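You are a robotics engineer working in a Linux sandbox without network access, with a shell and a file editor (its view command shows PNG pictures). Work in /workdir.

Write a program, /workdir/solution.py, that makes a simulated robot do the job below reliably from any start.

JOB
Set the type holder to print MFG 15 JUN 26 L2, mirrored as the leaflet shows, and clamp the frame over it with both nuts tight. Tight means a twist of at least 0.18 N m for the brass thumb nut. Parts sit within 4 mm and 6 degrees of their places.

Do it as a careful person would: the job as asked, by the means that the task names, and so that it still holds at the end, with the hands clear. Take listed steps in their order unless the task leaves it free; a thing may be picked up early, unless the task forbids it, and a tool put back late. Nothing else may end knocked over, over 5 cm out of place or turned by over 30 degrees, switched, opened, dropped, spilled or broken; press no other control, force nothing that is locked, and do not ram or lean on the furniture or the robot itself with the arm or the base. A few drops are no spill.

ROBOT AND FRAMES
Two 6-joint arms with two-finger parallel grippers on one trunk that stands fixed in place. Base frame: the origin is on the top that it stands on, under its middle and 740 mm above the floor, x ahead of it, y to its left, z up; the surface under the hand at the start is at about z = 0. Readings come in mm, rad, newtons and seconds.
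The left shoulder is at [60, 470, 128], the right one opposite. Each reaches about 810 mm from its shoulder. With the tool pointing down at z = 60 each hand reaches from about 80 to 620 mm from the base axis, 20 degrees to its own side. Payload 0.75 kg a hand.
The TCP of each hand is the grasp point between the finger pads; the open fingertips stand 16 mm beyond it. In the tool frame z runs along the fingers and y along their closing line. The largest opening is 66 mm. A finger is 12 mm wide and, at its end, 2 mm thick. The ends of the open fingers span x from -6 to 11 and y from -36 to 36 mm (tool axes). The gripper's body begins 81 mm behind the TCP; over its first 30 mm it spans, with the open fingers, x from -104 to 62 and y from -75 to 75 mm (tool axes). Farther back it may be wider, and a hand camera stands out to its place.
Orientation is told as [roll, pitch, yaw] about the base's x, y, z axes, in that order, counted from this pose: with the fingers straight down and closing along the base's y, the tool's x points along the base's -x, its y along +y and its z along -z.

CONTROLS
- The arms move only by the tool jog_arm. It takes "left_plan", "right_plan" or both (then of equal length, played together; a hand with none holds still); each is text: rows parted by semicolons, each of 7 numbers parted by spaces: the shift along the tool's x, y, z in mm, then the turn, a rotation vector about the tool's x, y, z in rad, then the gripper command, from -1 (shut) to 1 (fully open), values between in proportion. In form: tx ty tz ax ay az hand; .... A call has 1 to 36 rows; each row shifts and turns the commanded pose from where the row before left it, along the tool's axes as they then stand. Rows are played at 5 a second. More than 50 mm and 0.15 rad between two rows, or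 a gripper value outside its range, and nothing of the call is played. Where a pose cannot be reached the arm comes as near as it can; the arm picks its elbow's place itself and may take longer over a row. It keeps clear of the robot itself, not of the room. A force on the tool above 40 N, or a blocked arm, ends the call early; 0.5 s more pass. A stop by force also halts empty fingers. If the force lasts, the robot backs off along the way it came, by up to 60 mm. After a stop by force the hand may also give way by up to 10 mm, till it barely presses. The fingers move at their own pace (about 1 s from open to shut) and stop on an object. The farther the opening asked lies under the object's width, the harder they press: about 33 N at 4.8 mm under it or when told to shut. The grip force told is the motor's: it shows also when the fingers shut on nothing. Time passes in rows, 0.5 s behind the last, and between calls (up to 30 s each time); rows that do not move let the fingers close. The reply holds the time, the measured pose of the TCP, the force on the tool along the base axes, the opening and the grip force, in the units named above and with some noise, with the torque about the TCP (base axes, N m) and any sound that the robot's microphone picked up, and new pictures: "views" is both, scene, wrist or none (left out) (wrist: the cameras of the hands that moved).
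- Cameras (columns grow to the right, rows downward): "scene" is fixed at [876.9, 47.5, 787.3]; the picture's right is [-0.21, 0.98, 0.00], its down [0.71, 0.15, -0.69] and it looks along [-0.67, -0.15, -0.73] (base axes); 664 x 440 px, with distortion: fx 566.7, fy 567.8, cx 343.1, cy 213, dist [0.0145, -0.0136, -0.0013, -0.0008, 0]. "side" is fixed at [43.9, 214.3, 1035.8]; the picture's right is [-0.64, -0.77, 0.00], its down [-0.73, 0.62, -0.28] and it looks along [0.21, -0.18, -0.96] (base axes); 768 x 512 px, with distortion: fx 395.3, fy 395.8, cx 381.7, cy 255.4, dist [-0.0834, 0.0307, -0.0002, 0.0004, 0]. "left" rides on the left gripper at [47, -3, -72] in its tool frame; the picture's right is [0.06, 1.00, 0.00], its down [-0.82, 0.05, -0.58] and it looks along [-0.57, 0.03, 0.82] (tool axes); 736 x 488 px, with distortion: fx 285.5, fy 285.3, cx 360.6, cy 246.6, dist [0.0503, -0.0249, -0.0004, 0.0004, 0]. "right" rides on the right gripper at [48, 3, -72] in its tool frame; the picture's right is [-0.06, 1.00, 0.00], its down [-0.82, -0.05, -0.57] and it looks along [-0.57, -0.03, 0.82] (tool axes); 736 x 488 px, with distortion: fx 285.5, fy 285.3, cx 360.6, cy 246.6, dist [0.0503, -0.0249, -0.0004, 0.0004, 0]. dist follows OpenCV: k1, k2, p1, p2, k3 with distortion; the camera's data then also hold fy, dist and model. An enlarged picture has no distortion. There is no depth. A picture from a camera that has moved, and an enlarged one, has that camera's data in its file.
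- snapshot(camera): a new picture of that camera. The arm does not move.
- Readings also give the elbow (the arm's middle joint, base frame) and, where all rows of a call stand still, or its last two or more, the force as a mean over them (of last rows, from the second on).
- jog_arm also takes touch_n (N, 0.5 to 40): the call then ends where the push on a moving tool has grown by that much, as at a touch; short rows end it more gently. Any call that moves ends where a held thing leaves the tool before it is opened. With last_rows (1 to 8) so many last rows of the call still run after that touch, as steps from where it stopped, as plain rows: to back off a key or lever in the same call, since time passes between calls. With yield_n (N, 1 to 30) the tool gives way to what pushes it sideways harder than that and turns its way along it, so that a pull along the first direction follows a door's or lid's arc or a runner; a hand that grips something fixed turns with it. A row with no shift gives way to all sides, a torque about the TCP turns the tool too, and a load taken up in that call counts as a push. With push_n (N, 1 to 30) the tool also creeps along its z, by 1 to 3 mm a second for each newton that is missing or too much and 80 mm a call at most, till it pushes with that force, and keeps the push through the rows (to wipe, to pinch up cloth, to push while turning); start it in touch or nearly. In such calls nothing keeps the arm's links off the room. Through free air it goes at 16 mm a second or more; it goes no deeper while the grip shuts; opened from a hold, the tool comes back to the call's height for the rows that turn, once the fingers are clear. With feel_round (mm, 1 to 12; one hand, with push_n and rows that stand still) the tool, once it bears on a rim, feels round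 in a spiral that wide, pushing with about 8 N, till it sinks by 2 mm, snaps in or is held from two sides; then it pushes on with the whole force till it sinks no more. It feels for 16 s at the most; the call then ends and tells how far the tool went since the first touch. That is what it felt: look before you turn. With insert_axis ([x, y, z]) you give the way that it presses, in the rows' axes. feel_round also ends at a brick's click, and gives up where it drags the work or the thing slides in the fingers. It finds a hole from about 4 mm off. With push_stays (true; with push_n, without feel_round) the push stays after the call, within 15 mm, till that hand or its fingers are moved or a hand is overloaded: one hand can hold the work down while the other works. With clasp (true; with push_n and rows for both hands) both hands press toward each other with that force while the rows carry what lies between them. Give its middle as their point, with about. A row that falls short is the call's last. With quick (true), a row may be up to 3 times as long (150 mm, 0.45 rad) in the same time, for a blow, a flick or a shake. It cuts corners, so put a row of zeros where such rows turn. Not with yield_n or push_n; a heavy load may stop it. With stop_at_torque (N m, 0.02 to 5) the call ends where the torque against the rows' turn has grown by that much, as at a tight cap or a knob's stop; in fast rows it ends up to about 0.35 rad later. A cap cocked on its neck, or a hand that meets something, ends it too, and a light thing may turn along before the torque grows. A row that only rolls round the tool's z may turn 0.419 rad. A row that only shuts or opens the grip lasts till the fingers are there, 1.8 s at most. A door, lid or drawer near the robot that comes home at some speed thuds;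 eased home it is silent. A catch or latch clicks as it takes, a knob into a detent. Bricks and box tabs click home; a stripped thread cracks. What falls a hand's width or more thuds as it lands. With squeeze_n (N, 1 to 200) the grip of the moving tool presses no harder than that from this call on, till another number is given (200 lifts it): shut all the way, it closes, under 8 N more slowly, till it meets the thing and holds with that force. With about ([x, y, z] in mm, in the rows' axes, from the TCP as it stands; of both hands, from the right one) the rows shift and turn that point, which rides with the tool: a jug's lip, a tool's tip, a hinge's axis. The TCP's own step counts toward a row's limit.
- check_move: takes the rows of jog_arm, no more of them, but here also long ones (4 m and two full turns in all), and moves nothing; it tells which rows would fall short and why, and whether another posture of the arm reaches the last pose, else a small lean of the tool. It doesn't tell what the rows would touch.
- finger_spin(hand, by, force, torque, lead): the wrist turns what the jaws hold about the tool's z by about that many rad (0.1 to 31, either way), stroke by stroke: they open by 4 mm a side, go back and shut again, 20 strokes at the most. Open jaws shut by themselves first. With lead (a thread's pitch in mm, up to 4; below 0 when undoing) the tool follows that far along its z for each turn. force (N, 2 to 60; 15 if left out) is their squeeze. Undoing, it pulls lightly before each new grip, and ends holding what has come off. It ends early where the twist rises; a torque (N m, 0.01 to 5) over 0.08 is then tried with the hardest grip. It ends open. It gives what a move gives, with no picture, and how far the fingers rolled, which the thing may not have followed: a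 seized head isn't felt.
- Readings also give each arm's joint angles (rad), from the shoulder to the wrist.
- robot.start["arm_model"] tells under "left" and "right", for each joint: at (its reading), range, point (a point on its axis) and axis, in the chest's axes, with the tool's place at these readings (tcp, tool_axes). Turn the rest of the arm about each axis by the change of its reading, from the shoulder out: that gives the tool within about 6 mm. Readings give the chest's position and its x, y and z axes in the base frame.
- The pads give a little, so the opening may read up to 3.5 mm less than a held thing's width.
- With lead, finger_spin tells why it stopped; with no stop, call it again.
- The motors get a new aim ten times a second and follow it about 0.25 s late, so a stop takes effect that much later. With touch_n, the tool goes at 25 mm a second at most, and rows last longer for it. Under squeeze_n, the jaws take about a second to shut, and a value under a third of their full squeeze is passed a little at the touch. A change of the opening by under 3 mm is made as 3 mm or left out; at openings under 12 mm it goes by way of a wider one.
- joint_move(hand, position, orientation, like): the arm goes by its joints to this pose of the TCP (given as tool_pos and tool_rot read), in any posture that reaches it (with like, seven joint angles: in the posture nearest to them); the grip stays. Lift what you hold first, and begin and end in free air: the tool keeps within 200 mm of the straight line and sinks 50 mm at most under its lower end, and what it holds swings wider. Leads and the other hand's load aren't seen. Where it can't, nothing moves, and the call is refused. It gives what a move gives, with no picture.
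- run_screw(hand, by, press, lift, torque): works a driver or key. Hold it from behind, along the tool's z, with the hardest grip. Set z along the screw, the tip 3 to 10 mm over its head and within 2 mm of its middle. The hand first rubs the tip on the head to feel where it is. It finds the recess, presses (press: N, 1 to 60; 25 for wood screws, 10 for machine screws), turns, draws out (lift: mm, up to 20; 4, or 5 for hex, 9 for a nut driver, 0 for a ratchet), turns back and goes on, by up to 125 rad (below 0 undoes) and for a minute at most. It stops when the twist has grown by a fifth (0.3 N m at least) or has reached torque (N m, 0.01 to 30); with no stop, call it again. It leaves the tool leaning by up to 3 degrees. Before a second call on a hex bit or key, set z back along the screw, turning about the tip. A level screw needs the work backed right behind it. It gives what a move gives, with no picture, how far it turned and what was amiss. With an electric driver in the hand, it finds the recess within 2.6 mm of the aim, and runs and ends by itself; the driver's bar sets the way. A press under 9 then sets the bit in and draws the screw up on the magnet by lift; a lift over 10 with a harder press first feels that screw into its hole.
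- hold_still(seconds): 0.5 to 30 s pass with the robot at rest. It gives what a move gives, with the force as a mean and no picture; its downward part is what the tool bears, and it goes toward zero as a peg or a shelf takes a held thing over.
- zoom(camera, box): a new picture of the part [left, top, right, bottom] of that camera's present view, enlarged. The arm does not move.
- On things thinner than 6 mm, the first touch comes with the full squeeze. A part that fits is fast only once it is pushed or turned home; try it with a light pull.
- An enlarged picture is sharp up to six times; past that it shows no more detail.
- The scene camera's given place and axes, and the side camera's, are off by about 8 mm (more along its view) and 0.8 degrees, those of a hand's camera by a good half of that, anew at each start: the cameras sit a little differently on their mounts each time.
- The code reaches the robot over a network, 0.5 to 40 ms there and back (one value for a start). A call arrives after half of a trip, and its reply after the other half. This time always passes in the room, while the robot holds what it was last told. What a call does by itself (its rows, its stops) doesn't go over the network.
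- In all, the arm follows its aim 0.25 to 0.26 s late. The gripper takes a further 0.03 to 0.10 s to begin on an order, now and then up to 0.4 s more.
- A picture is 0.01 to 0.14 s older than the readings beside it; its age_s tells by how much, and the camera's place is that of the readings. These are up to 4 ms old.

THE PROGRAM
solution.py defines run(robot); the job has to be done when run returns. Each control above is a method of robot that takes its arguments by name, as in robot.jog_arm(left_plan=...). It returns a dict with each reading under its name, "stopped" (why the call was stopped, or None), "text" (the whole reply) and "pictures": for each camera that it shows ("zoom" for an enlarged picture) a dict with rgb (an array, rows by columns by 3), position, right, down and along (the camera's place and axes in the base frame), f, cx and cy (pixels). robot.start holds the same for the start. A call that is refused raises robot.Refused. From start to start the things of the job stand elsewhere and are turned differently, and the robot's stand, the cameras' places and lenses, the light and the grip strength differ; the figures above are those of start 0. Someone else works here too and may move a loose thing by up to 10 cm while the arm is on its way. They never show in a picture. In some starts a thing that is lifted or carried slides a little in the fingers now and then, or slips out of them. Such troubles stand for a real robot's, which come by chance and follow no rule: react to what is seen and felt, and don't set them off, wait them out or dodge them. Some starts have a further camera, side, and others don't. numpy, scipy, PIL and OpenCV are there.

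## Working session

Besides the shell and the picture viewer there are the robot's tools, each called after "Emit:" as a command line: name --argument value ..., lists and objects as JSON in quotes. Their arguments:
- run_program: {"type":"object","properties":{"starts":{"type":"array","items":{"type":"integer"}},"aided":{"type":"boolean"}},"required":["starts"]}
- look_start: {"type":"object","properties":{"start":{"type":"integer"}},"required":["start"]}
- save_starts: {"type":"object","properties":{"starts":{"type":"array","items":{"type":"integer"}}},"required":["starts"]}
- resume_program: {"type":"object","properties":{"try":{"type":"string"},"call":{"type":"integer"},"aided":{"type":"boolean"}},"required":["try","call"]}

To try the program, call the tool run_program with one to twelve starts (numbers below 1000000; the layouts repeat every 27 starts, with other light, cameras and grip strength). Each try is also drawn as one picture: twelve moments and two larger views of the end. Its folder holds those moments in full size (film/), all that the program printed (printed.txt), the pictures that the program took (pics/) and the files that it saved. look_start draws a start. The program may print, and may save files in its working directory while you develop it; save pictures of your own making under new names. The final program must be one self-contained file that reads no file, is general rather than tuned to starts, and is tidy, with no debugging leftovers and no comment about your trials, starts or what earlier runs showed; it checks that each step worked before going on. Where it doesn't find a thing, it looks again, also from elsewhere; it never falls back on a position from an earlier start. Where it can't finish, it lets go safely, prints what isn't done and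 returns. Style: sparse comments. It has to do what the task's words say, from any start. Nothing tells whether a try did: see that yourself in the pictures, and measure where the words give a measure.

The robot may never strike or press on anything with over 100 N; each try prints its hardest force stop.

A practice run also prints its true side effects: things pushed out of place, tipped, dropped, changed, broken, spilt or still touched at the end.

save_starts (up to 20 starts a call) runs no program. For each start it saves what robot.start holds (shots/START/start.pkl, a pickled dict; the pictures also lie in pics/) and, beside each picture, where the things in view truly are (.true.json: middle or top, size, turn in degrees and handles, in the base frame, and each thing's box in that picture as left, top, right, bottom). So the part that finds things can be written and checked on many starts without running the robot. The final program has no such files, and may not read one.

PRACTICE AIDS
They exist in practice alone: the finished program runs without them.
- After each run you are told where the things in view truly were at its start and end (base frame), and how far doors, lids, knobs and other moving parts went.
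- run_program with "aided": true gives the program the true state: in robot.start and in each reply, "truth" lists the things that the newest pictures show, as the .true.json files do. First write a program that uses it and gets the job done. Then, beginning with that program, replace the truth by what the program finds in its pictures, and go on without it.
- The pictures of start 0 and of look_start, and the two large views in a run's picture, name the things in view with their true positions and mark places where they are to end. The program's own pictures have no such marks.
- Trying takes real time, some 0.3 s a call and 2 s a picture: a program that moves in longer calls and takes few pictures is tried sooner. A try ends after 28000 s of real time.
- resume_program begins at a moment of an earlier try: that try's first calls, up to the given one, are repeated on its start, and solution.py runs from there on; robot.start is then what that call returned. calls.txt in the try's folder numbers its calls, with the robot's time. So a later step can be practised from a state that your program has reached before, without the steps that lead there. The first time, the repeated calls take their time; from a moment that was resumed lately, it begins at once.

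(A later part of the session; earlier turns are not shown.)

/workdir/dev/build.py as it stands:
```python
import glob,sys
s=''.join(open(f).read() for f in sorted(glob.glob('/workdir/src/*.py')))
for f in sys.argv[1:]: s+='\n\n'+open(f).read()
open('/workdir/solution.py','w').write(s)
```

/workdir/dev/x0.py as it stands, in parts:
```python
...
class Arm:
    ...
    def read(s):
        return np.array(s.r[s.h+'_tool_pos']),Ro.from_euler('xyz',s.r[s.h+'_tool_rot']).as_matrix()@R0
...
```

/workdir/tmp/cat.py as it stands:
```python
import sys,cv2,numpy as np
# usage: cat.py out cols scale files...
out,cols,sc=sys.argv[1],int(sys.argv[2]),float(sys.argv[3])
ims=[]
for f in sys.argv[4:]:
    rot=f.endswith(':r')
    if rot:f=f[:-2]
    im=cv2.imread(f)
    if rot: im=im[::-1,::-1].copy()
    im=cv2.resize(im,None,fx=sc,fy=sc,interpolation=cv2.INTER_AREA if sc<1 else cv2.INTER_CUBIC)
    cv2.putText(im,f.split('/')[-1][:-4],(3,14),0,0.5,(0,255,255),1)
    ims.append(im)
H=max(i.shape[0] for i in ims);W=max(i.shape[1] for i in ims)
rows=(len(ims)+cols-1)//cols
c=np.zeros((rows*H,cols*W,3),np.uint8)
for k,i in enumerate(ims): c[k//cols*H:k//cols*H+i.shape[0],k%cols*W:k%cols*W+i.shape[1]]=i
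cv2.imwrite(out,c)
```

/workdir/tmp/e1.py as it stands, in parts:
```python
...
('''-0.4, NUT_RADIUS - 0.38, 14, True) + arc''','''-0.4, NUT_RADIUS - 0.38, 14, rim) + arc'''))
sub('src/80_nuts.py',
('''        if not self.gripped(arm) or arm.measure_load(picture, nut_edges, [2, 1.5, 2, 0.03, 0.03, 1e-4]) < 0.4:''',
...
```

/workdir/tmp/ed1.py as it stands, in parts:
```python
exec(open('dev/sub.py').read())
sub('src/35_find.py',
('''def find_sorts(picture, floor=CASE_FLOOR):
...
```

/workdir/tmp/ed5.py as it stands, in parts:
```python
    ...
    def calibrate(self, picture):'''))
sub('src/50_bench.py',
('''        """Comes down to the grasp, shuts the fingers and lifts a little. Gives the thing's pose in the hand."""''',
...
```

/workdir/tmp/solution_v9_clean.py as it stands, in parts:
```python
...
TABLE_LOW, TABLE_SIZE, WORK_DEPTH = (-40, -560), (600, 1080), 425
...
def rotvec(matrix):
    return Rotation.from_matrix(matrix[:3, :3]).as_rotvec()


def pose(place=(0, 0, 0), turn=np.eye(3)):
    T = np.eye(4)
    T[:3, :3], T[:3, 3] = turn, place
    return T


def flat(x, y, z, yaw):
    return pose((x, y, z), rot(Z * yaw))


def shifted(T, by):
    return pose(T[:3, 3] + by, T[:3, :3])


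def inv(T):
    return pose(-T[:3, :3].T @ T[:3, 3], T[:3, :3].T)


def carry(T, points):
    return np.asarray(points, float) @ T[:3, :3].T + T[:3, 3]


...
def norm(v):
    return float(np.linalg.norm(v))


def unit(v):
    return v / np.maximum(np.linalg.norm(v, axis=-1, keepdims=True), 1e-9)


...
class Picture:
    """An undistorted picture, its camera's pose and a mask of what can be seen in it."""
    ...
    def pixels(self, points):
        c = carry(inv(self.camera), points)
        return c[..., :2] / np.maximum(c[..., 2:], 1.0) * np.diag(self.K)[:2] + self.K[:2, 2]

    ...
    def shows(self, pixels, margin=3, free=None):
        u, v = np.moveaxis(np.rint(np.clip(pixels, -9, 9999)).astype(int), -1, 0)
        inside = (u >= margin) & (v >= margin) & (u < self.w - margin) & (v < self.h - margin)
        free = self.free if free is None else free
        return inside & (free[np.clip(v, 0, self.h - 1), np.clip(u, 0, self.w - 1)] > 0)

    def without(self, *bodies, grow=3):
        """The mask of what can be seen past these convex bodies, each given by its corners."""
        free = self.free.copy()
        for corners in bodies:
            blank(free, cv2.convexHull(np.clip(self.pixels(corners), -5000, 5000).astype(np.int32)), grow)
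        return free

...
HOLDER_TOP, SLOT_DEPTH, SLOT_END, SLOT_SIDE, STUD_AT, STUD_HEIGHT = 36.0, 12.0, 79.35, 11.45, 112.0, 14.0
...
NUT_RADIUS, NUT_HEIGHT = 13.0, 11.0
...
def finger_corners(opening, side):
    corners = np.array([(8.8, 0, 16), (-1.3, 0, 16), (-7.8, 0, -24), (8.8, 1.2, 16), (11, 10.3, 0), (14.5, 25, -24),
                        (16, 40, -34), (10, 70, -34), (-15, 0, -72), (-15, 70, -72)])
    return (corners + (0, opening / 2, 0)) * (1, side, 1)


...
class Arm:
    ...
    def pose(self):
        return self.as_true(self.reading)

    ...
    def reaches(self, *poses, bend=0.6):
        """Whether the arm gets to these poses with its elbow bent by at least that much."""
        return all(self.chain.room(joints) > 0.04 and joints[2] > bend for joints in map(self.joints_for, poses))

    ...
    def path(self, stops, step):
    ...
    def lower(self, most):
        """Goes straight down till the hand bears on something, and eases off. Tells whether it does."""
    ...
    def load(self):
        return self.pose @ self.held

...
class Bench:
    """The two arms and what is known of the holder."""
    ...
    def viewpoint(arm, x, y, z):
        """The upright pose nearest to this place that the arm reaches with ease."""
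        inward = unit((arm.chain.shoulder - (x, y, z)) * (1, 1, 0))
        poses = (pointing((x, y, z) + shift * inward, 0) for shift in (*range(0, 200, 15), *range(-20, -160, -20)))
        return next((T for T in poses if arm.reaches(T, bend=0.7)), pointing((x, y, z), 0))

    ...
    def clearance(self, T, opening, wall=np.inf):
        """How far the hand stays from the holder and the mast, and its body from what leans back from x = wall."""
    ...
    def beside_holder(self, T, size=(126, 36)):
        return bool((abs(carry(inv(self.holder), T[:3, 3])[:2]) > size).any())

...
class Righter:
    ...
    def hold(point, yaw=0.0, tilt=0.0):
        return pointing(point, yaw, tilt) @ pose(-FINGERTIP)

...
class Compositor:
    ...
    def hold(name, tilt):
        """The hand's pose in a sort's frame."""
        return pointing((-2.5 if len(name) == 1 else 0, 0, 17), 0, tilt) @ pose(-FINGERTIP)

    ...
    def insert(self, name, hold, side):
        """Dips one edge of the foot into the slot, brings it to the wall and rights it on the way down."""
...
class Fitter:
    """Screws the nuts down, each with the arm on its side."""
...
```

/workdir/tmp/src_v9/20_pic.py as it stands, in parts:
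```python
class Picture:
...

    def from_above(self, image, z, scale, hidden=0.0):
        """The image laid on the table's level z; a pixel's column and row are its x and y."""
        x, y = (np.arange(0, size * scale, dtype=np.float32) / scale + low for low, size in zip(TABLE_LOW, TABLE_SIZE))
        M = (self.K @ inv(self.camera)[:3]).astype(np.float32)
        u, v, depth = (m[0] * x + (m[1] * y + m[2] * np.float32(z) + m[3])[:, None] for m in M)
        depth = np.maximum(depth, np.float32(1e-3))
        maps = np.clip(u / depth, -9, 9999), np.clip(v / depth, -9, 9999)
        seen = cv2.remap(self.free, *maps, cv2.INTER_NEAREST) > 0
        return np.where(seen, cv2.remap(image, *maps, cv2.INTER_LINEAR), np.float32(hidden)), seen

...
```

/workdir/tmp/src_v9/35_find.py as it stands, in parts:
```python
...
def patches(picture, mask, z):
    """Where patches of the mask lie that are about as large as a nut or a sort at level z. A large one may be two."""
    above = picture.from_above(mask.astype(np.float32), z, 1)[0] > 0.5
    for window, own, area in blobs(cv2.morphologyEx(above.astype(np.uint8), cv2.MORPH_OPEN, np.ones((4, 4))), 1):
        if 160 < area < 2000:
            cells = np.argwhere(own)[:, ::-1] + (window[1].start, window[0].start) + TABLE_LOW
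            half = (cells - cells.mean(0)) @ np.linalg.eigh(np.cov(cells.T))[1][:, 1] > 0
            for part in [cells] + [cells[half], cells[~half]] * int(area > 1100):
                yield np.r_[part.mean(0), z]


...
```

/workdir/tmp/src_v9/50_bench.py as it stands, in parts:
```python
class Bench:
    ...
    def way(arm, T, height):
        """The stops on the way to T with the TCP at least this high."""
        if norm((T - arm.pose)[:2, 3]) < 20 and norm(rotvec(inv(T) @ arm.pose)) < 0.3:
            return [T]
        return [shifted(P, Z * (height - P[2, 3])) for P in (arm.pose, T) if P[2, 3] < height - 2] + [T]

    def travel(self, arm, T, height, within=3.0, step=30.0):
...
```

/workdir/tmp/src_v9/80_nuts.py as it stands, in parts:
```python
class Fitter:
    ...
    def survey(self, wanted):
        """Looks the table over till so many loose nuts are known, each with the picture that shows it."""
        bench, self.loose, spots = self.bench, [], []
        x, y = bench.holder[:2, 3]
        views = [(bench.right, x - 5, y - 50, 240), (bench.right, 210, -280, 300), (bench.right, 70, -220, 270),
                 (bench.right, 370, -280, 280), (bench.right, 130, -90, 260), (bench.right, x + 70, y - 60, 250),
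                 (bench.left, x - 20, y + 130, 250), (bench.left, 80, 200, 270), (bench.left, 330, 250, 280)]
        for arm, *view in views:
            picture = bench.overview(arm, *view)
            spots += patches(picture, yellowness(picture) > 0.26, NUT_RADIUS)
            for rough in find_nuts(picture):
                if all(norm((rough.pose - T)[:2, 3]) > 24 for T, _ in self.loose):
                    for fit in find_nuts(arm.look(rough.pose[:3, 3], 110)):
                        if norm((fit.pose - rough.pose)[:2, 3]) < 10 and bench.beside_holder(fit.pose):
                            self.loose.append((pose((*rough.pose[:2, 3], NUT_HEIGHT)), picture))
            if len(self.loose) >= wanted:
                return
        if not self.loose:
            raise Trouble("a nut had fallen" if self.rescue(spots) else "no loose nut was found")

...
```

```bash
cd /workdir && cat > tmp/cov.py <<'E'
exec(open('/workdir/dev/lib.py').read())
st=pickle.load(open('shots/12/start.pkl','rb'))
class R:
    start=st
    def check_move(s,**k): return {'text':''}
b=Bench(R());b.holder=flat(235,-50,HOLDER_TOP,-np.pi/2);f=Fitter(b);x,y=235,-50
V=eval(sys.argv[1]) if len(sys.argv)>1 else None
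views=V or [('right',x-5,y-50,240),('right',210,-280,300),('right',70,-220,270),('right',370,-280,280),('right',130,-90,260),('right',x+70,y-60,250),('left',x-20,y+130,250),('left',80,200,270),('left',330,250,280)]
xs=np.arange(-100,561,20);ys=np.arange(180,-561,-20)
G=np.array([[(a,c,8) for c in ys] for a in xs],float);N=np.zeros(G.shape[:2],int)
for s,*v in views:
    arm=getattr(b,s);T=b.viewpoint(arm,*v);p=Picture(st['pictures'][s],T@arm.mount)
    p.free=p.without(*(carry(T,finger_corners(44,k)) for k in(-1,1)),grow=3)
    ok=np.ones(G.shape[:2],bool)
    for d in((20,0,0),(-20,0,0),(0,20,0),(0,-20,0)):
        P=(G+d).reshape(-1,3);ok&=(p.shows(p.pixels(P))&(carry(inv(p.camera),P)[:,2]>50)).reshape(ok.shape)
    ok&=np.linalg.norm(G-p.eye,axis=2)<520
    N+=ok;print(s,v,T[:3,3],arm.reaches(T),ok.sum())
for i in range(len(xs)-1,-1,-1):
    row=''
    for j in range(len(ys)):
        T=pose((*G[i,j,:2],NUT_HEIGHT));r=' '
        if not b.beside_holder(T) or norm(G[i,j,:2])<62: r='#'
        else:
            for arm,ch in((b.right,'R'),(b.left,'L')):
                for tilts,c in(([0],ch),([-.3,.3,-.6,.6],ch.lower())):
                    if r==' ' and any(b.clearance(T@f.hold(yw,t),44)>2 and arm.reaches(T@f.hold(yw,t),shifted(T@f.hold(yw,t),Z*60),bend=.8) for t in tilts for yw in np.arange(8)*np.pi/4): r=c
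        row+=(str(min(N[i,j],9)) if N[i,j] else '.')+r+' '
    print(f'{xs[i]:4d} {row}')
print('    ',''.join(f'{abs(v)//10:<3d}' for v in ys))
E
python3 tmp/cov.py; python3 - <<'E'
import pickle
st=pickle.load(open('/workdir/shots/12/start.pkl','rb'));print([j['range'] for j in st['arm_model']['right']['joints']] if 'joints' in st['arm_model']['right'] else st['arm_model']['right'].keys())
E
```

```text
right [230, -100, 240] [ 230. -100.  240.] True 344
right [210, -280, 300] [ 210. -280.  300.] True 366
right [70, -220, 270] [  70. -220.  270.] True 399
right [370, -280, 280] [ 370. -280.  280.] True 297
right [130, -90, 260] [130. -90. 260.] True 366
right [305, -110, 250] [ 305. -110.  250.] True 316
left [215, 80, 250] [215.  80. 250.] True 272
left [80, 200, 270] [ 80. 200. 270.] True 174
left [330, 250, 280] [330. 250. 280.] True 117
 560 2l 1l 1l 1l 1l 1l 1l 1l 1l 2  2r 2r 2r 2r 2r 2r 2r 2r 2r 2r 2R 1R 1R 1R 1R 1R 1R 1R .R .R .R .R .R .R .R .R .R .R 
 540 2L 1l 1l 1l 1l 1l 1l 1l 1l 2r 2r 2r 2r 2r 2r 2r 2r 2r 2R 2R 1R 1R 1R 1R 1R 1R 1R .R .R .R .R .R .R .R .R .R .R .R 
 520 1L 1L 1l 1l 1l 1l 1l 1l 1r 1r 2r 2r 2r 2r 2r 2r 2r 2R 3R 3R 2R 2R 2R 2R 2R 2R 2R 1R .R .R .R .R .R .R .R .R .R .R 
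 500 1L 1L 1L 1l 1l 1l 2r 2r 2r 1r 1r 1r 2r 2r 2r 2r 2R 2R 2R 2R 1R 2R 2R 2R 2R 2R 2R 1R 1R 1R .R .R .R .R .R .R .R .R 
 480 1L 1L 1L 1L 1L 1l 2r 2r 2r 2r 3r 3r 4r 3r 3R 3R 3R 3R 2R 2R 1R 2R 2R 2R 2R 2R 2R 1R 1R .R .R .R .R .R .R 1R 1R 1R 
 460 1L 1L 1L 1L 1L 2r 2r 2r 2r 3r 2r 3r 5r 5R 5R 4R 4R 3R 3R 2R 3R 2R 2R 2R 2R 2R 2R 2R 1R .R .R 1R 1R 1R 1R 1R 1R 1R 
 440 .L 1L 1L 1L 1r 2r 2r 2r 3r 3r 3r 4r 4R 5R 5R 4R 4R 4R 3R 2R 2R 2R 2R 2R 2R 2R 2R 2R 2R 1R 1R 1R 1R 1R 1R 1R 1R 1R 
 420 3L 3L 2L 2L 3r 3r 3r 3r 3r 3r 3r 4R 4R 5R 5R 4R 4R 4R 3R 3R 3R 3R 2R 2R 2R 2R 2R 2R 1R 2R 2R 2R 2R 2R 1R 1R 1R 1R 
 400 3L 4L 4L 4L 5r 4r 3r 3r 3r 2r 3r 3R 4R 5R 5R 6R 5R 5R 3R 3R 3R 3R 3R 3R 3R 4R 4R 3R 2R 2R 2R 2R 2R 2R 1R 1R 1R 1R 
 380 3L 3L 4L 4r 4r 4r 4r 4r 4r 3r 3R 3R 5R 5R 5R 6R 5R 5R 4R 2R 2R 4R 4R 4R 4R 4R 4R 2R 2R 2R 2R 2R 2R 2R 2R 1R 1R 1R 
 360 3L 3L 4L 4r 3r 3r 4r 4r 3r 3R 4R 4R 5R 5R 5R 4R 5R 5R 4R 3R 3R 4R 4R 4R 4R 4R 4R 2R 2R 2R 2R 2R 3R 3R 2R 1R 1R 1R 
 340 4L 4L 3r 4r 3r 3r 4r 5r 4r 4R 5R 4R 5R 5R 5R 4R 5R 4R 4R 3R 3R 4R 5R 5R 4R 4R 3R 2R 3R 3R 3R 3R 3R 3R 1R 1R 1R 2R 
 320 4L 4L 4r 5r 4r 3r 3r 4r 3R 3R 3R 4R 5R 5R 4R 3R 5R 4R 4R 4R 4R 5R 5R 5R 6R 5R 4R 3R 3R 3R 3R 3R 3R 3R 2R 2R 2R 2R 
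 300 4L 4L 5r 4r 4r 4r 5r 5r 4R 3R 3R 5R 5R 5R 5R 5R 5R 6R 4R 3R 4R 5R 5R 5R 4R 3R 3R 3R 2R 3R 3R 3R 2R 3R 2R 2R 2R 2R 
 280 5L 5r 5r 3r 3r 3r 4l 4l 4l 3  4r 5r 5r 5r 5r 5r 5r 5r 5R 5R 5R 5R 5R 5R 4R 3R 3R 3R 3R 3R 3R 3R 2R 2R 1R 1R 1R 1R 
 260 3r 3r 3r 2r 2r 4l 4# 4# 4# 4# 4# 4# 5# 5# 5# 5# 5# 5# 5r 5R 5R 5R 5R 4R 4R 3R 3R 3R 3R 3R 3R 3R 2R 1R 1R 1R 1R 1R 
 240 4r 4r 3r 2r 2r 3  3# 3# 3# 3# 3# 3# 4# 4# 4# 4# 4# 3# 4  4R 4R 4R 4R 4R 3R 3R 4R 4R 4R 4R 3R 3R 2R 1R 1R 1R 1R 1R 
 220 4r 4r 3r 3r 3r 4  3# 3# 3# 3# 3# 4# 4# 4# 4# 4# 4# 4# 4  4R 4R 4R 4R 4R 3R 3R 3R 3R 3R 3R 3R 2R 2R 1R 1R 1R 1R 1R 
 200 4r 4r 3r 4r 4r 5r 4# 4# 4# 4# 4# 4# 4# 4# 5# 5# 5# 5# 5R 5R 5R 4R 4R 4R 3R 3R 3R 3R 3R 3R 2R 2R 2R 1R 1R 1R 2R 2R 
 180 3r 3r 3r 3r 3r 4r 4R 4R 4R 5R 5R 5R 5R 5R 5R 5R 5R 5R 5R 5R 4R 4R 4R 4R 3R 3R 3R 3R 3R 3R 2R 2R 3R 3R 2R 2R 2R 2R 
 160 3r 3r 4r 3r 3r 3R 3R 3R 3R 3R 3R 3R 3R 2R 3R 3R 3R 4R 4R 3R 3R 3R 3R 3R 3R 2R 3R 3R 4R 3R 3R 3R 3R 2R 2R 2R 2R 2R 
 140 2r 3r 3r 3r 3r 3R 3R 3R 3R 3R 3R 3R 3R 3R 3R 3R 3R 3R 2R 2R 2R 2R 2R 2R 2R 2R 2R 2R 2R 2R 2R 3R 3R 2R 2R 2R 2R 2R 
 120 2r 3r 3r 3r 3r 3R 3R 3R 3R 3R 3R 3R 3R 3R 3R 3R 3R 3R 2R 2R 2R 2R 2R 2R 2R 2R 2R 2R 2R 2R 2R 2R 1R 1R 1R 1R 1R 1R 
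 100 2r 2r 3r 3r 3r 3R 3R 3R 3R 3R 3R 3R 3R 3R 3R 3R 3R 2R 2R 2R 2R 2R 2R 2R 2R 2R 2R 2R 2R 2R 2R 1R 1R 1R 1R 1R 1R 1R 
  80 1r 1r 2r 2r 2r 2R 2R 2R 3R 3r 3R 3R 3R 3R 3R 3R 3R 2R 2R 2R 2R 2R 2R 2R 2R 2R 2R 2R 2R 2R 1R 1R 1R 1R 1R 1R 1R 1R 
  60 1r 1r 1r 2r 2r 2R 2r 2R 2r 2# 2r 2R 2r 2R 2R 2R 1R 1R 1R 1R 1R 1R 1R 1R 2R 2R 2R 2R 2R 1R 1R 1R 1R 1R 1R 1R 1R 1R 
  40 1r 1r 1r 1r 2r 2R 2R 2# 2# 2# 2# 2# 2r 2R 2R 1R 1R 1R 1R 1R 1R 1R 1R 1R 1R 1R 1R 1R 1R 1R 1R 1R 1R 1r 1r 1R 1R 1R 
  20 .r .r .r .r .L .R .l .# .# .# .# .# .r 1R 1R 1R 1R 1R 1R 1R 1R 1R 1R 1R 1R 1R 1R 1R 1R 1R 1R 1R 1R 1r 1r 1r 1r .R 
   0 .r .r .r .r .L .l .# .# .# .# .# .# .# .r .R .R .R .R .R .R .R .R .R .R .R .R .R .R .R .R 1R 1R 1R 1r 1r 1r .r .r 
 -20 .r .r .r .r .L .R .l .# .# .# .# .# .r .R .R .R .R .R .R .R .R .R .R .R .R .R .R .R .R .R .R .R .R .r .r .r .r .r 
 -40 .r .r .r .r .r .R .R .# .# .# .# .# .R .R .R .R .R .R .R .R .R .R .R .R .R .R .R .R .R .R .R .R .R .r .r .r .r .r 
 -60 .r .r .r .r .r .L .l .R .r .# .r .R .r .R .R .R .R .R .R .R .R .R .R .R .R .R .R .R .R .R .R .R .r .r .r .r .r .r 
 -80 .r .r .r .r .r .r .R .R .R .r .R .R .R .R .R .R .R .R .R .R .R .R .R .R .R .R .R .R .R .R .R .R .r .r .r .r .r .r 
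-100 .r .r .r .r .r .r .R .R .R .R .R .R .R .R .R .R .R .R .R .R .R .R .R .R .R .R .R .R .R .R .R .R .r .r .r .r .r .r 
     18 16 14 12 10 8  6  4  2  0  2  4  6  8  10 12 14 16 18 20 22 24 26 28 30 32 34 36 38 40 42 44 46 48 50 52 54 56 
dict_keys(['at', 'range', 'point', 'axis', 'slides', 'tcp', 'tool_axes'])
```

```bash
cd /workdir && cat src/55_fallen.py | sed -n 1,60p; python3 tmp/cat.py tmp/a.png 2 1 shots/12/pics/000_scene.png shots/0/pics/000_side.png 2>&1 | tail -1; ls shots/12 shots/12/pics | head -20
```

```text
class Righter:
    """Stands up what has fallen over, by quarter turns."""

    LEANS, CARRY = (-0.62, 0.82), 100.0

    def __init__(self, bench, arm):
        self.bench, self.arm = bench, arm

    @staticmethod
    def hold(point, yaw=0.0, tilt=0.0):
        return pointing(point, yaw, tilt) @ pose(-FINGERTIP)

    def rescue(self, lies, spots, floor=2.0):
        """Takes a closer look at the spots and stands up the first thing that lies so. Gives where it then is."""
        for k, spot in enumerate(spots):
            if 20 < spot[0] < WORK_DEPTH and all(norm(spot - other) > 12 for other in spots[:k]):
                self.bench.overview(self.arm, *spot[:2], floor + 128)
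                picture = self.bench.look_past_studs(self.arm, spot, 120)
                fits = [(Fit(picture, lie.model, flat(*spot[:2], floor, yaw), [6, 6, 5, 0.03, 0.03, 0.13]).search(2), lie)
                        for lie in lies for yaw in np.arange(12) * np.pi / 6]
                for fit, lie in sorted(fits, key=lambda found: -found[0].score):
                    if fit.score > 0.7 and fit.count > 35 and abs(fit.change[2] - 2) < 12:
                        T = flat(*fit.pose[:3, 3], yaw_of(fit.pose))
                        grip = self.best_grip(T, lie, picture)
                        if grip is not None:
                            return self.stand_up(T, lie, *grip)
        return None

    def best_grip(self, T, lie, picture):
        """The hold that leaves the most room for the fingers and the width that it takes, if there is one."""
        bench, taken, grips = self.bench, pale(picture).astype(np.float32), []
        for tilt, lift, turns in product((0, -0.2, 0.2, -0.4, 0.4), (0, 3), range(4) if lie.length else (0, 2)):
            width, point = (lie.length, Z * lie.point[2]) if turns % 2 else (lie.width, lie.point)
            hold = self.hold(point + Z * lift, turns * np.pi / 2, tilt)
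            landing = [(x, side * (width / 2 + y), 10) for x in (-3, 4, 10) for y in (8, 13, 18) for side in (-1, 1)]
            crowding = picture.sample(picture.pixels(carry(T @ hold, landing)), taken).mean()
            chance = bench.rng.uniform(0, 0.15) * bench.setbacks
            grips.append((crowding + abs(tilt) + lift / 5 + 0.03 * (turns % 2) + chance, hold, width))
        return next(((hold, width) for _, hold, width in sorted(grips, key=lambda grip: grip[0])
                     if bench.clearance(T @ hold, width + 14, 400) > 0 and bench.can_take(self.arm, T @ hold, self.CARRY)), None)

    def stand_up(self, T, lie, hold, width):
        """Carries the thing to a bare spot and tumbles it there."""
        self.grab(T, lie.model, hold, width)
        ground = self.ground(hold, self.LEANS if lie.length else ())
        self.bench.put_down(self.arm, ground @ inv(self.arm.held), self.CARRY)
        if lie.length:
            self.tumble(ground, lie)
        return ground

    def turn_nut_over(self):
        """Sets the held nut down and turns it over by way of its rim."""
        ground = self.ground(self.hold(Z * 2.5))
        self.bench.put_down(self.arm, ground @ self.hold(Z * 2.5), self.CARRY)
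        self.tumble(ground, NUT_FLAT)
        self.tumble(ground @ pose(-8 * X), NUT_ON_RIM)

    def ground(self, hold, leans=LEANS):
shots/12:
pics
start.pkl

shots/12/pics:
000_left.json
000_left.png
000_left.true.json
000_right.json
000_right.png
000_right.true.json
000_scene.json
000_scene.png
000_scene.true.json
000_side.json
000_side.png
000_side.true.json
```

```bash
cd /workdir && cat runs/0{44,46,56,67,74,87,89}_*/log.txt | grep '^!!!' | sed 's/stopped in row.*left the tool.*/SLIP/' | cut -c1-70 | sort | uniq -c | sort -rn; for f in $(grep -l "!!!.*isn't where it was\|!!! MFG wasn't seen" runs/0{44,46,56,67,74,87,89}_*/log.txt); do echo $f $(grep "!!!.*isn't where it was\|!!! MFG wasn't seen" $f | sort | uniq -c); done
```

```text
     13 !!! the frame has slid in the fingers
     12 !!! the nut wasn't seen clearly
     12 !!! 2 didn't go into the slot
      9 !!! the right camera doesn't show its fingers
      6 !!! the right hand: SLIP
      6 !!! the nut didn't take on its stud
      6 !!! no loose nut was found
      5 !!! the nut isn't where it was
      3 !!! the nut isn't on its stud
      3 !!! the left hand: SLIP
      2 !!! the nut lay upside down
      2 !!! the nut isn't down on the frame
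      2 !!! MFG wasn't seen clearly
      2 !!! MFG has slid in the fingers
      1 !!! the nut has slid in the fingers
      1 !!! the frame isn't seen in the fingers
      1 !!! the fingers didn't get to their place
      1 !!! 6 has slid in the fingers
runs/046_start60/log.txt 1 !!! the nut isn't where it was
runs/056_start108/log.txt 4 !!! the nut isn't where it was
runs/067_start132/log.txt 1 !!! MFG wasn't seen clearly
runs/087_start160/log.txt 1 !!! MFG wasn't seen clearly
```

```bash
cd /workdir && python3 tmp/cat.py tmp/a.png 1 1 runs/090_start185/film.png >/dev/null; python3 - <<'E'
import cv2
a=cv2.imread('/workdir/runs/090_start185/film.png')[:600];b=cv2.imread('/workdir/runs/090_start177/film.png')[:600]
cv2.imwrite('/workdir/tmp/a.png',cv2.vconcat([a,b]))
E
```

```text
(no output)
```

View /workdir/tmp/a.png

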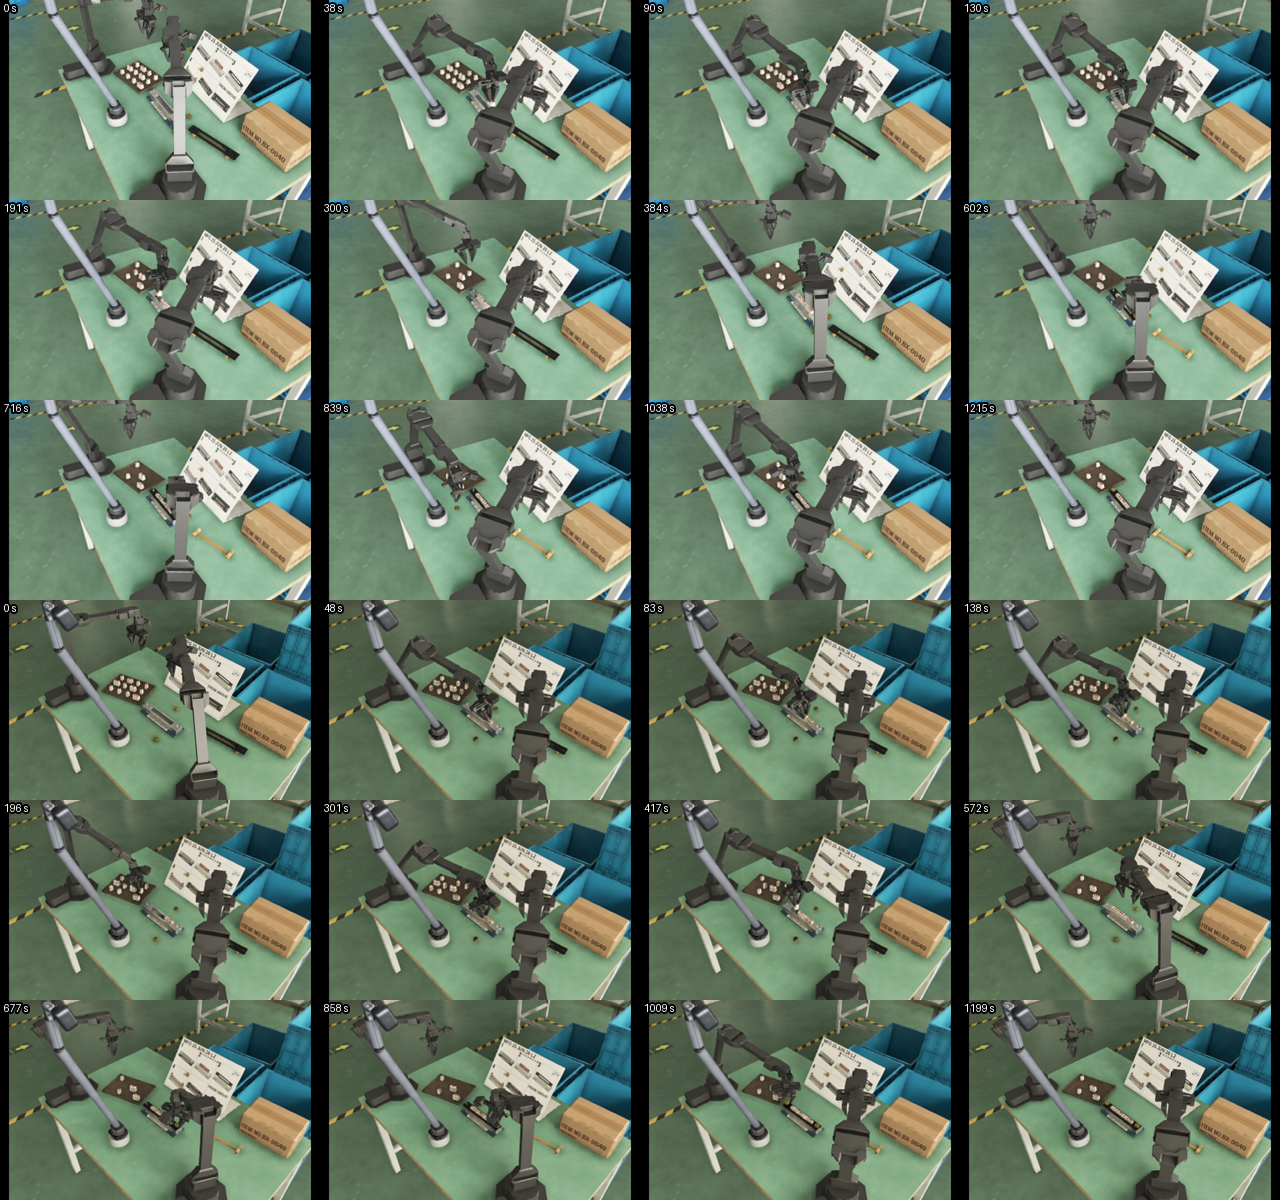

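```bash
cd /workdir && python3 - <<'E'
import sys;sys.path.insert(0,'/workdir/dev');from sub import sub
sub('src/20_pic.py',('''    def from_above(self, image, z, scale, hidden=0.0):''','''    def from_above(self, image, z, scale, hidden=0.0, margin=0):'''),
('''        x, y = (np.arange(0, size * scale, dtype=np.float32) / scale + low for low, size in zip(TABLE_LOW, TABLE_SIZE))''',
'''        x, y = (np.arange(low - margin, low + size + margin, 1 / scale).astype(np.float32)
                for low, size in zip(TABLE_LOW, TABLE_SIZE))'''))
sub('src/35_find.py',('''    above = picture.from_above(mask.astype(np.float32), z, 1)[0] > 0.5''','''    margin = 90
    above = picture.from_above(mask.astype(np.float32), z, 1, margin=margin)[0] > 0.5'''),
('''(window[1].start, window[0].start) + TABLE_LOW
            half''','''(window[1].start, window[0].start) + TABLE_LOW - margin
            half'''))
sub('src/80_nuts.py',('''(bench.left, 80, 200, 270), (bench.left, 330, 250, 280)]''','''(bench.left, 80, 200, 270), (bench.left, 330, 250, 280),
                 (bench.right, 370, -450, 280), (bench.right, -50, -220, 270), (bench.left, -50, 200, 270)]'''))
sub('src/50_bench.py',('''        """The stops on the way to T with the TCP at least this high."""
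        if norm((T - arm.pose)[:2, 3]) < 20 and norm(rotvec(inv(T) @ arm.pose)) < 0.3:
            return [T]
        return [shifted(P, Z * (height - P[2, 3])) for P in (arm.pose, T) if P[2, 3] < height - 2] + [T]
''','''        """The stops on the way to T, round the mast and with the TCP at least this high."""
        a, b = arm.pose[:2, 3], T[:2, 3]
        if norm(b - a) < 20 and norm(rotvec(inv(T) @ arm.pose)) < 0.3:
            return [T]
        up, down = ([shifted(P, Z * (height - P[2, 3]))] * int(P[2, 3] < height - 2) for P in (arm.pose, T))
        nearest = min(np.linspace(a, b, 20), key=norm)
        if norm(nearest) < min(norm(a), norm(b), 145) - 15:
            up.append(pose((*165 * unit(nearest), max(arm.pose[2, 3], height)), arm.pose[:3, :3]))
        return up + down + [T]
'''))
E
grep -n "from_above(" src/*.py | cut -c1-150; grep -n "^GLYPH_SCALE\|GLYPH_SCALE =" src/*.py; python3 - <<'E'
import json,glob,numpy as np
P=[]
for n in range(27):
    s=set()
    for f in glob.glob(f'/workdir/shots/{n}/pics/*.true.json'):
        d=json.load(open(f));d=d if isinstance(d,list) else d.get('things',d)
        for t in d:
            if 'nut' in t.get('name',''): s.add(tuple(int(v) for v in t['middle'][:2]))
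    P+=list(s)
print(sorted(P))
E
sed -i "s/('left',330,250,280)\]/('left',330,250,280),('right',370,-450,280),('right',-50,-220,270),('left',-50,200,270)]/" tmp/cov.py; python3 tmp/cov.py | sed -n '10,19p;39,47p'
```

```text
src/20_pic.py:59:    def from_above(self, image, z, scale, hidden=0.0, margin=0):
src/35_find.py:43:    red, seen = picture.from_above(np.maximum(red, 0), z, GLYPH_SCALE)
src/35_find.py:78:    above = picture.from_above(mask.astype(np.float32), z, 1, margin=margin)[0] > 0.5
src/35_find.py:132:    thing, _ = picture.from_above(thing, z, scale, 0.45)
src/50_bench.py:134:        green, seen = picture.from_above(picture.tint(GREEN), 0, 0.25)
src/50_bench.py:135:        light, _ = picture.from_above(picture.soft.min(2), 0, 0.25)
src/50_bench.py:144:        green, _ = picture.from_above(greenness(picture), 0, 0.5)
src/35_find.py:4:GLYPH_SCALE, GLYPH_WINDOW, GLYPH_TURNS = 1.5, 64, 72
right [370, -450, 280] [ 370. -450.  280.] True 225
right [-50, -220, 270] [ -50. -220.  270.] True 393
left [-50, 200, 270] [-50. 200. 270.] True 172
 560 2l 1l 1l 1l 1l 1l 1l 1l 1l 2  2r 2r 2r 2r 2r 2r 2r 2r 2r 2r 2R 1R 1R 1R 1R 1R 1R 1R .R 1R 1R 1R 1R 1R 1R 1R .R .R 
 540 2L 1l 1l 1l 1l 1l 1l 1l 1l 2r 2r 2r 2r 2r 2r 2r 2r 2r 2R 2R 1R 1R 1R 1R 1R 1R 1R .R .R 1R 1R 1R 1R 1R 1R 1R .R .R 
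 520 1L 1L 1l 1l 1l 1l 1l 1l 1r 1r 2r 2r 2r 2r 2r 2r 2r 2R 3R 3R 2R 2R 2R 2R 2R 2R 2R 1R .R 1R 1R 1R 1R 1R 1R 1R .R .R 
 500 1L 1L 1L 1l 1l 1l 2r 2r 2r 1r 1r 1r 2r 2r 2r 3r 3R 3R 2R 2R 1R 2R 2R 2R 2R 2R 2R 1R 1R 2R 1R 1R 1R 1R 1R .R .R .R 
 480 1L 1L 1L 1L 1L 1l 2r 2r 2r 2r 3r 3r 4r 3r 4R 4R 4R 4R 3R 3R 2R 3R 2R 2R 2R 2R 2R 1R 1R 1R 1R 1R 1R 1R 1R 1R 1R 1R 
 460 1L 1L 1L 1L 1L 2r 2r 2r 2r 3r 2r 3r 5r 5R 6R 5R 5R 4R 4R 3R 4R 3R 3R 3R 3R 3R 2R 2R 2R 1R 1R 2R 2R 2R 2R 2R 1R 1R 
 440 .L 1L 1L 1L 1r 2r 2r 2r 3r 3r 3r 4r 4R 6R 6R 5R 5R 5R 4R 3R 3R 3R 3R 3R 3R 3R 3R 3R 3R 2R 2R 2R 2R 2R 2R 2R 2R 2R 
  40 2r 2r 3r 2r 3r 3R 3R 4# 4# 4# 4# 4# 4r 3R 3R 2R 2R 3R 2R 2R 2R 2R 2R 2R 2R 1R 1R 1R 2R 2R 2R 2R 2R 2r 2r 2R 2R 2R 
  20 1r 2r 2r 2r 2L 2R 2l 2# 2# 2# 2# 2# 2r 3R 3R 3R 3R 3R 3R 2R 2R 2R 2R 2R 2R 2R 2R 2R 2R 2R 2R 2R 2R 2r 2r 2r 2r 1R 
   0 1r 2r 2r 2r 2L 2l 2# 2# 2# 2# 2# 2# 2# 2r 2R 2R 2R 2R 1R 1R 1R 1R 1R 1R 1R 1R 1R 1R 1R 1R 2R 2R 2R 2r 2r 2r 1r 1r 
 -20 1r 1r 2r 2r 2L 2R 2l 2# 2# 2# 2# 2# 2r 2R 2R 2R 2R 1R 1R 1R 1R 1R 1R 1R 1R 1R 1R 1R 1R 1R 1R 1R 1R 1r 1r 1r 1r 1r 
 -40 1r 1r 2r 2r 2r 2R 2R 2# 2# 2# 2# 2# 2R 2R 2R 2R 2R 1R 1R 1R 1R 1R 1R 1R 1R 1R 1R 1R 1R 1R 1R 1R 1R 1r 1r 1r 1r 1r 
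 -60 1r 1r 1r 2r 2r 2L 2l 2R 2r 2# 2r 2R 2r 2R 2R 2R 1R 1R 1R 1R 1R 1R 1R 1R 1R 1R 1R 1R 1R 1R 1R 1R 1r 1r 1r 1r 1r 1r 
 -80 1r 1r 1r 1r 2r 2r 2R 2R 2R 2r 2R 2R 2R 2R 2R 2R 1R 1R 1R 1R 1R 1R 1R 1R 1R 1R 1R 1R 1R 1R 1R 1R 1r 1r 1r 1r 1r 1r 
-100 1r 1r 1r 1r 1r .r .R .R .R .R .R .R .R 1R 1R 1R 1R 1R 1R 1R 1R 1R 1R 1R 1R 1R 1R 1R 1R 1R 1R 1R 1r 1r 1r 1r 1r .r 
     18 16 14 12 10 8  6  4  2  0  2  4  6  8  10 12 14 16 18 20 22 24 26 28 30 32 34 36 38 40 42 44 46 48 50 52 54 56 Traceback (most recent call last):
  File "<stdin>", line 8, in <module>
KeyError: 'middle'
```

```bash
cd /workdir && python3 dev/build.py dev/debug.py && python3 -c "import ast;ast.parse(open('solution.py').read())" && echo ok
```

```text
ok
```

Emit:
run_program --starts '[174,177,185]'

```text
start 174: the program ran to its end; ended at 926 s after 532 calls; force stops 0; side effects: none; picture: runs/091_start174/film.png
truly, at the start (base frame, mm): mfg type middle [283.0, 245.0, 19.0], turned -96.0 degrees; figure one type middle [165.0, 199.0, 19.0], turned -96.0 degrees; figure five type middle [215.0, 135.0, 19.0], turned -96.0 degrees; june type middle [234.0, 308.0, 19.0], turned -96.0 degrees; figure two type middle [178.0, 315.0, 19.0], turned -96.0 degrees; figure six type middle [270.0, 129.0, 19.0], turned -96.0 degrees; letter l type middle [227.0, 251.0, 19.0], turned -96.0 degrees; figure two type middle [277.0, 187.0, 19.0], turned -96.0 degrees; clamp frame middle [267.0, -286.0, 17.0], turned -116.0 degrees; brass thumb nut middle [55.0, -181.0, 6.0], turned 65.0 degrees; brass thumb nut middle [301.0, -8.0, 6.0], turned -39.0 degrees; leaflet middle [468.0, 30.0, 133.0], turned -92.0 degrees; figure three type middle [289.0, 302.0, 19.0], turned -96.0 degrees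; exp type middle [159.0, 142.0, 19.0], turned -96.0 degrees; july type middle [221.0, 193.0, 19.0], turned -96.0 degrees; figure seven type middle [172.0, 257.0, 19.0], turned -96.0 degrees
truly, at the end (base frame, mm): mfg type middle [185.0, -111.0, 39.0], turned -90.0 degrees; figure one type middle [185.0, -86.0, 39.0], turned -90.0 degrees; figure five type middle [185.0, -72.0, 39.0], turned -90.0 degrees; june type middle [185.0, -47.0, 39.0], turned -90.0 degrees; figure two type middle [185.0, -22.0, 39.0], turned -90.0 degrees; figure six type middle [185.0, -8.0, 39.0], turned -90.0 degrees; letter l type middle [185.0, 6.0, 39.0], turned -90.0 degrees; figure two type middle [185.0, 20.0, 39.0], turned -90.0 degrees; clamp frame middle [185.0, -51.0, 39.0], turned -90.0 degrees; brass thumb nut middle [185.0, -162.0, 47.0], turned 138.0 degrees; brass thumb nut middle [185.0, 62.0, 47.0], turned 37.0 degrees; figure three type middle [289.0, 302.0, 19.0], turned -96.0 degrees; figure seven type middle [172.0, 257.0, 19.0], turned -96.0 degrees; frame rest middle [267.0, -286.0, 7.0], turned -116.0 degrees; type case middle [224.0, 222.0, 6.0], turned -96.0 degrees; july type middle [221.0, 193.0, 19.0], turned -96.0 degrees
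396  the nut wasn't seen clearly

start 177: the program ran to its end; ended at 1013 s after 577 calls; force stops 0; side effects: none; picture: runs/091_start177/film.png
truly, at the start (base frame, mm): mfg type middle [317.0, 315.0, 19.0], turned -72.0 degrees; figure one type middle [228.0, 225.0, 19.0], turned -72.0 degrees; figure five type middle [300.0, 187.0, 19.0], turned -72.0 degrees; june type middle [245.0, 353.0, 19.0], turned -72.0 degrees; figure two type middle [192.0, 335.0, 19.0], turned -72.0 degrees; figure six type middle [353.0, 205.0, 19.0], turned -72.0 degrees; letter l type middle [264.0, 297.0, 19.0], turned -72.0 degrees; figure two type middle [335.0, 260.0, 19.0], turned -72.0 degrees; clamp frame middle [348.0, -352.0, 17.0], turned -82.0 degrees; brass thumb nut middle [350.0, -42.0, 6.0], turned -1.0 degrees; brass thumb nut middle [125.0, -125.0, 6.0], turned -140.0 degrees; figure three type middle [299.0, 370.0, 19.0], turned -72.0 degrees; leaflet middle [546.0, -52.0, 133.0], turned -91.0 degrees; july type middle [282.0, 242.0, 19.0], turned -72.0 degrees; type case middle [273.0, 270.0, 6.0], turned -72.0 degrees; figure seven type middle [210.0, 280.0, 19.0], turned -72.0 degrees
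truly, at the end (base frame, mm): mfg type middle [235.0, -111.0, 39.0], turned -90.0 degrees; figure one type middle [235.0, -86.0, 39.0], turned -90.0 degrees; figure five type middle [235.0, -72.0, 39.0], turned -90.0 degrees; june type middle [235.0, -47.0, 39.0], turned -90.0 degrees; figure two type middle [235.0, -22.0, 39.0], turned -90.0 degrees; figure six type middle [235.0, -8.0, 39.0], turned -90.0 degrees; letter l type middle [235.0, 6.0, 39.0], turned -90.0 degrees; figure two type middle [235.0, 20.0, 39.0], turned -90.0 degrees; clamp frame middle [234.0, -51.0, 39.0], turned -90.0 degrees; brass thumb nut middle [235.0, 62.0, 47.0], turned -103.0 degrees; brass thumb nut middle [235.0, -162.0, 47.0], turned -74.0 degrees; figure seven type middle [210.0, 280.0, 19.0], turned -72.0 degrees; figure three type middle [299.0, 370.0, 19.0], turned -72.0 degrees; july type middle [282.0, 242.0, 19.0], turned -72.0 degrees; type case middle [273.0, 270.0, 6.0], turned -72.0 degrees; frame rest middle [348.0, -352.0, 7.0], turned -82.0 degrees

start 185: the program ran to its end; ended at 953 s after 513 calls; force stops 0; side effects: none; picture: runs/091_start185/film.png
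truly, at the start (base frame, mm): mfg type middle [293.0, 303.0, 19.0], turned -78.0 degrees; figure one type middle [195.0, 223.0, 19.0], turned -78.0 degrees; figure five type middle [261.0, 178.0, 19.0], turned -78.0 degrees; june type middle [226.0, 348.0, 19.0], turned -78.0 degrees; figure two type middle [171.0, 337.0, 19.0], turned -78.0 degrees; figure six type middle [316.0, 189.0, 19.0], turned -78.0 degrees; letter l type middle [238.0, 291.0, 19.0], turned -78.0 degrees; figure two type middle [304.0, 246.0, 19.0], turned -78.0 degrees; clamp frame middle [311.0, -355.0, 17.0], turned -73.0 degrees; brass thumb nut middle [203.0, -210.0, 6.0], turned 92.0 degrees; brass thumb nut middle [315.0, -159.0, 6.0], turned 62.0 degrees; july type middle [250.0, 235.0, 19.0], turned -78.0 degrees; exp type middle [207.0, 166.0, 19.0], turned -78.0 degrees; type case middle [244.0, 263.0, 6.0], turned -78.0 degrees; figure seven type middle [183.0, 280.0, 19.0], turned -78.0 degrees; leaflet middle [538.0, -67.0, 133.0], turned -92.0 degrees
truly, at the end (base frame, mm): mfg type middle [235.0, -111.0, 39.0], turned -90.0 degrees; figure one type middle [235.0, -86.0, 39.0], turned -90.0 degrees; figure five type middle [235.0, -72.0, 39.0], turned -90.0 degrees; june type middle [235.0, -47.0, 39.0], turned -90.0 degrees; figure two type middle [235.0, -22.0, 39.0], turned -90.0 degrees; figure six type middle [235.0, -8.0, 39.0], turned -90.0 degrees; letter l type middle [235.0, 6.0, 39.0], turned -90.0 degrees; figure two type middle [235.0, 20.0, 39.0], turned -90.0 degrees; clamp frame middle [235.0, -51.0, 39.0], turned -90.0 degrees; brass thumb nut middle [235.0, -162.0, 47.0], turned -176.0 degrees; brass thumb nut middle [235.0, 62.0, 47.0], turned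 -155.0 degrees; figure three type middle [281.0, 360.0, 19.0], turned -78.0 degrees; figure seven type middle [183.0, 280.0, 19.0], turned -78.0 degrees; july type middle [250.0, 235.0, 19.0], turned -78.0 degrees; frame rest middle [312.0, -355.0, 7.0], turned -73.0 degrees; type case middle [244.0, 263.0, 6.0], turned -78.0 degrees
```

```bash
cd /workdir && ls runs/090_start177 runs/090_start177/pics | head -14 | tr '\n' ' '; echo; cat > dev/shots.py <<'E'
import sys,glob,json,re,numpy as np
run,t0,t1=sys.argv[1],float(sys.argv[2]),float(sys.argv[3])
T={int(l.split()[0]):float(l.split()[1]) for l in open(f'/workdir/runs/{run}/calls.txt') if l.strip() and l[0].isdigit()}
out=[]
for f in sorted(glob.glob(f'/workdir/runs/{run}/pics/*.json')):
    if 'true' in f: continue
    n=f.split('/')[-1][:-5];k=int(n.split('_')[0]);d=json.load(open(f))
    if t0<=T.get(k,0)<=t1: out.append(f"{n.replace('_zoom','z').replace('_left','l').replace('_right','r')}@{T.get(k,0):.0f}{np.array(d['position']).round().astype(int).tolist()}".replace(' ',''))
print(' '.join(out))
E
python3 dev/shots.py 090_start177 200 560; echo; python3 dev/shots.py 090_start185 130 470
```

```text
runs/090_start177: calls.txt film film.png pics printed.txt solution.py  runs/090_start177/pics: 000_left.json 000_left.png 000_right.json 000_right.png 000_scene.json 
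160z@204[241,-3,159] 161l@207[241,-3,159] 166l@208[241,-4,126] 190l@231[130,254,284] 191z@232[130,254,284] 192z@233[130,254,284] 193z@234[130,254,284] 194z@234[130,254,284] 196l@236[257,248,284] 197z@238[257,248,284] 198z@243[257,248,284] 199z@245[257,248,284] 202z@248[286,250,148] 204z@249[278,252,116] 213z@261[278,253,105] 216z@265[240,-6,154] 217l@268[240,-6,154] 224l@274[241,-4,127] 233z@286[217,-6,156] 234l@287[217,-6,156] 239l@291[221,-5,129] 253l@309[230,-7,155] 254z@310[230,-7,155] 269l@326[231,-16,160] 270z@327[232,-16,160] 285l@346[230,-19,159] 286z@348[230,-19,159] 290z@356[225,406,156] 292z@359[225,408,123] 299z@366[226,410,112] 302z@370[244,13,161] 303l@370[244,13,161] 307l@377[242,13,134] 316z@385[219,10,161] 317l@386[219,10,161] 320l@390[221,14,136] 334l@405[231,7,160] 335z@406[231,7,160] 349l@421[230,6,159] 350z@423[230,6,159] 364l@441[231,8,156] 365z@442[231,8,156] 369z@451[175,387,156] 371z@454[172,395,123] 379z@460[171,395,112] 382z@463[243,41,164] 383l@465[243,41,164] 387l@470[243,50,136] 398z@484[218,50,162] 399l@485[218,50,162] 404l@491[223,50,137] 414l@501[232,38,160] 415z@502[232,38,160] 419z@508[350,264,155] 421z@509[330,264,121] 428z@516[330,263,110] 430z@522[240,58,160] 431l@524[240,58,160] 435l@528[243,61,135] 448l@540[231,52,159] 449z@542[231,52,159] 453z@546[242,360,156] 455z@548[242,358,122] 461z@558[243,358,111]

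114z@134[246,247,105] 117z@138[243,2,153] 118l@138[243,2,153] 123l@144[245,5,129] 137l@159[233,-3,153] 138z@160[233,-3,154] 141z@168[220,408,158] 143z@170[212,410,122] 151z@180[214,409,112] 154z@182[247,19,162] 155l@184[247,18,162] 158l@186[245,18,139] 170l@204[233,12,161] 171z@205[233,12,161] 175z@210[165,399,159] 177z@212[159,403,121] 182z@217[159,400,111] 185z@219[237,43,167] 186l@220[237,43,167] 189l@223[246,47,138] 203l@243[234,40,161] 204z@243[234,40,161] 208z@246[305,253,160] 210z@248[303,252,121] 216z@260[302,251,112] 218z@263[245,57,163] 219l@263[245,57,163] 223l@267[246,60,139] 232z@278[224,61,164] 233l@278[224,61,164] 237l@282[225,60,137] 249l@297[233,54,163] 250z@300[233,54,163] 253z@302[233,354,158] 257z@306[224,354,121] 262z@313[225,352,113] 264z@313[244,74,166] 265l@314[244,74,166] 269l@318[248,74,140] 279l@335[234,70,160] 280z@338[234,70,160] 284z@339[295,308,160] 287z@342[291,308,120] 294z@350[292,306,113] 296z@352[245,85,163] 297l@353[245,85,163] 300l@361[247,87,139] 311l@376[235,81,160] 312z@379[235,81,160] 316r@384[187,-92,256] 317z@384[187,-92,256] 318_scene@387[-270,-939,970] 319_side@387[12,-99,1090] 321r@388[240,-309,335] 322r@392[240,-309,335] 325r@394[324,-392,170] 327r@395[328,-395,123] 334r@410[328,-396,108] 337r@414[186,-95,178] 351r@431[185,-95,263] 352z@431[185,-95,263] 353_scene@436[-270,-939,970] 354_side@436[12,-99,1090] 356r@437[245,-303,333] 357r@438[245,-303,333] 360r@442[327,-389,170] 363r@449[330,-394,120] 368r@452[326,-392,109] 371r@455[192,-96,175]
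```

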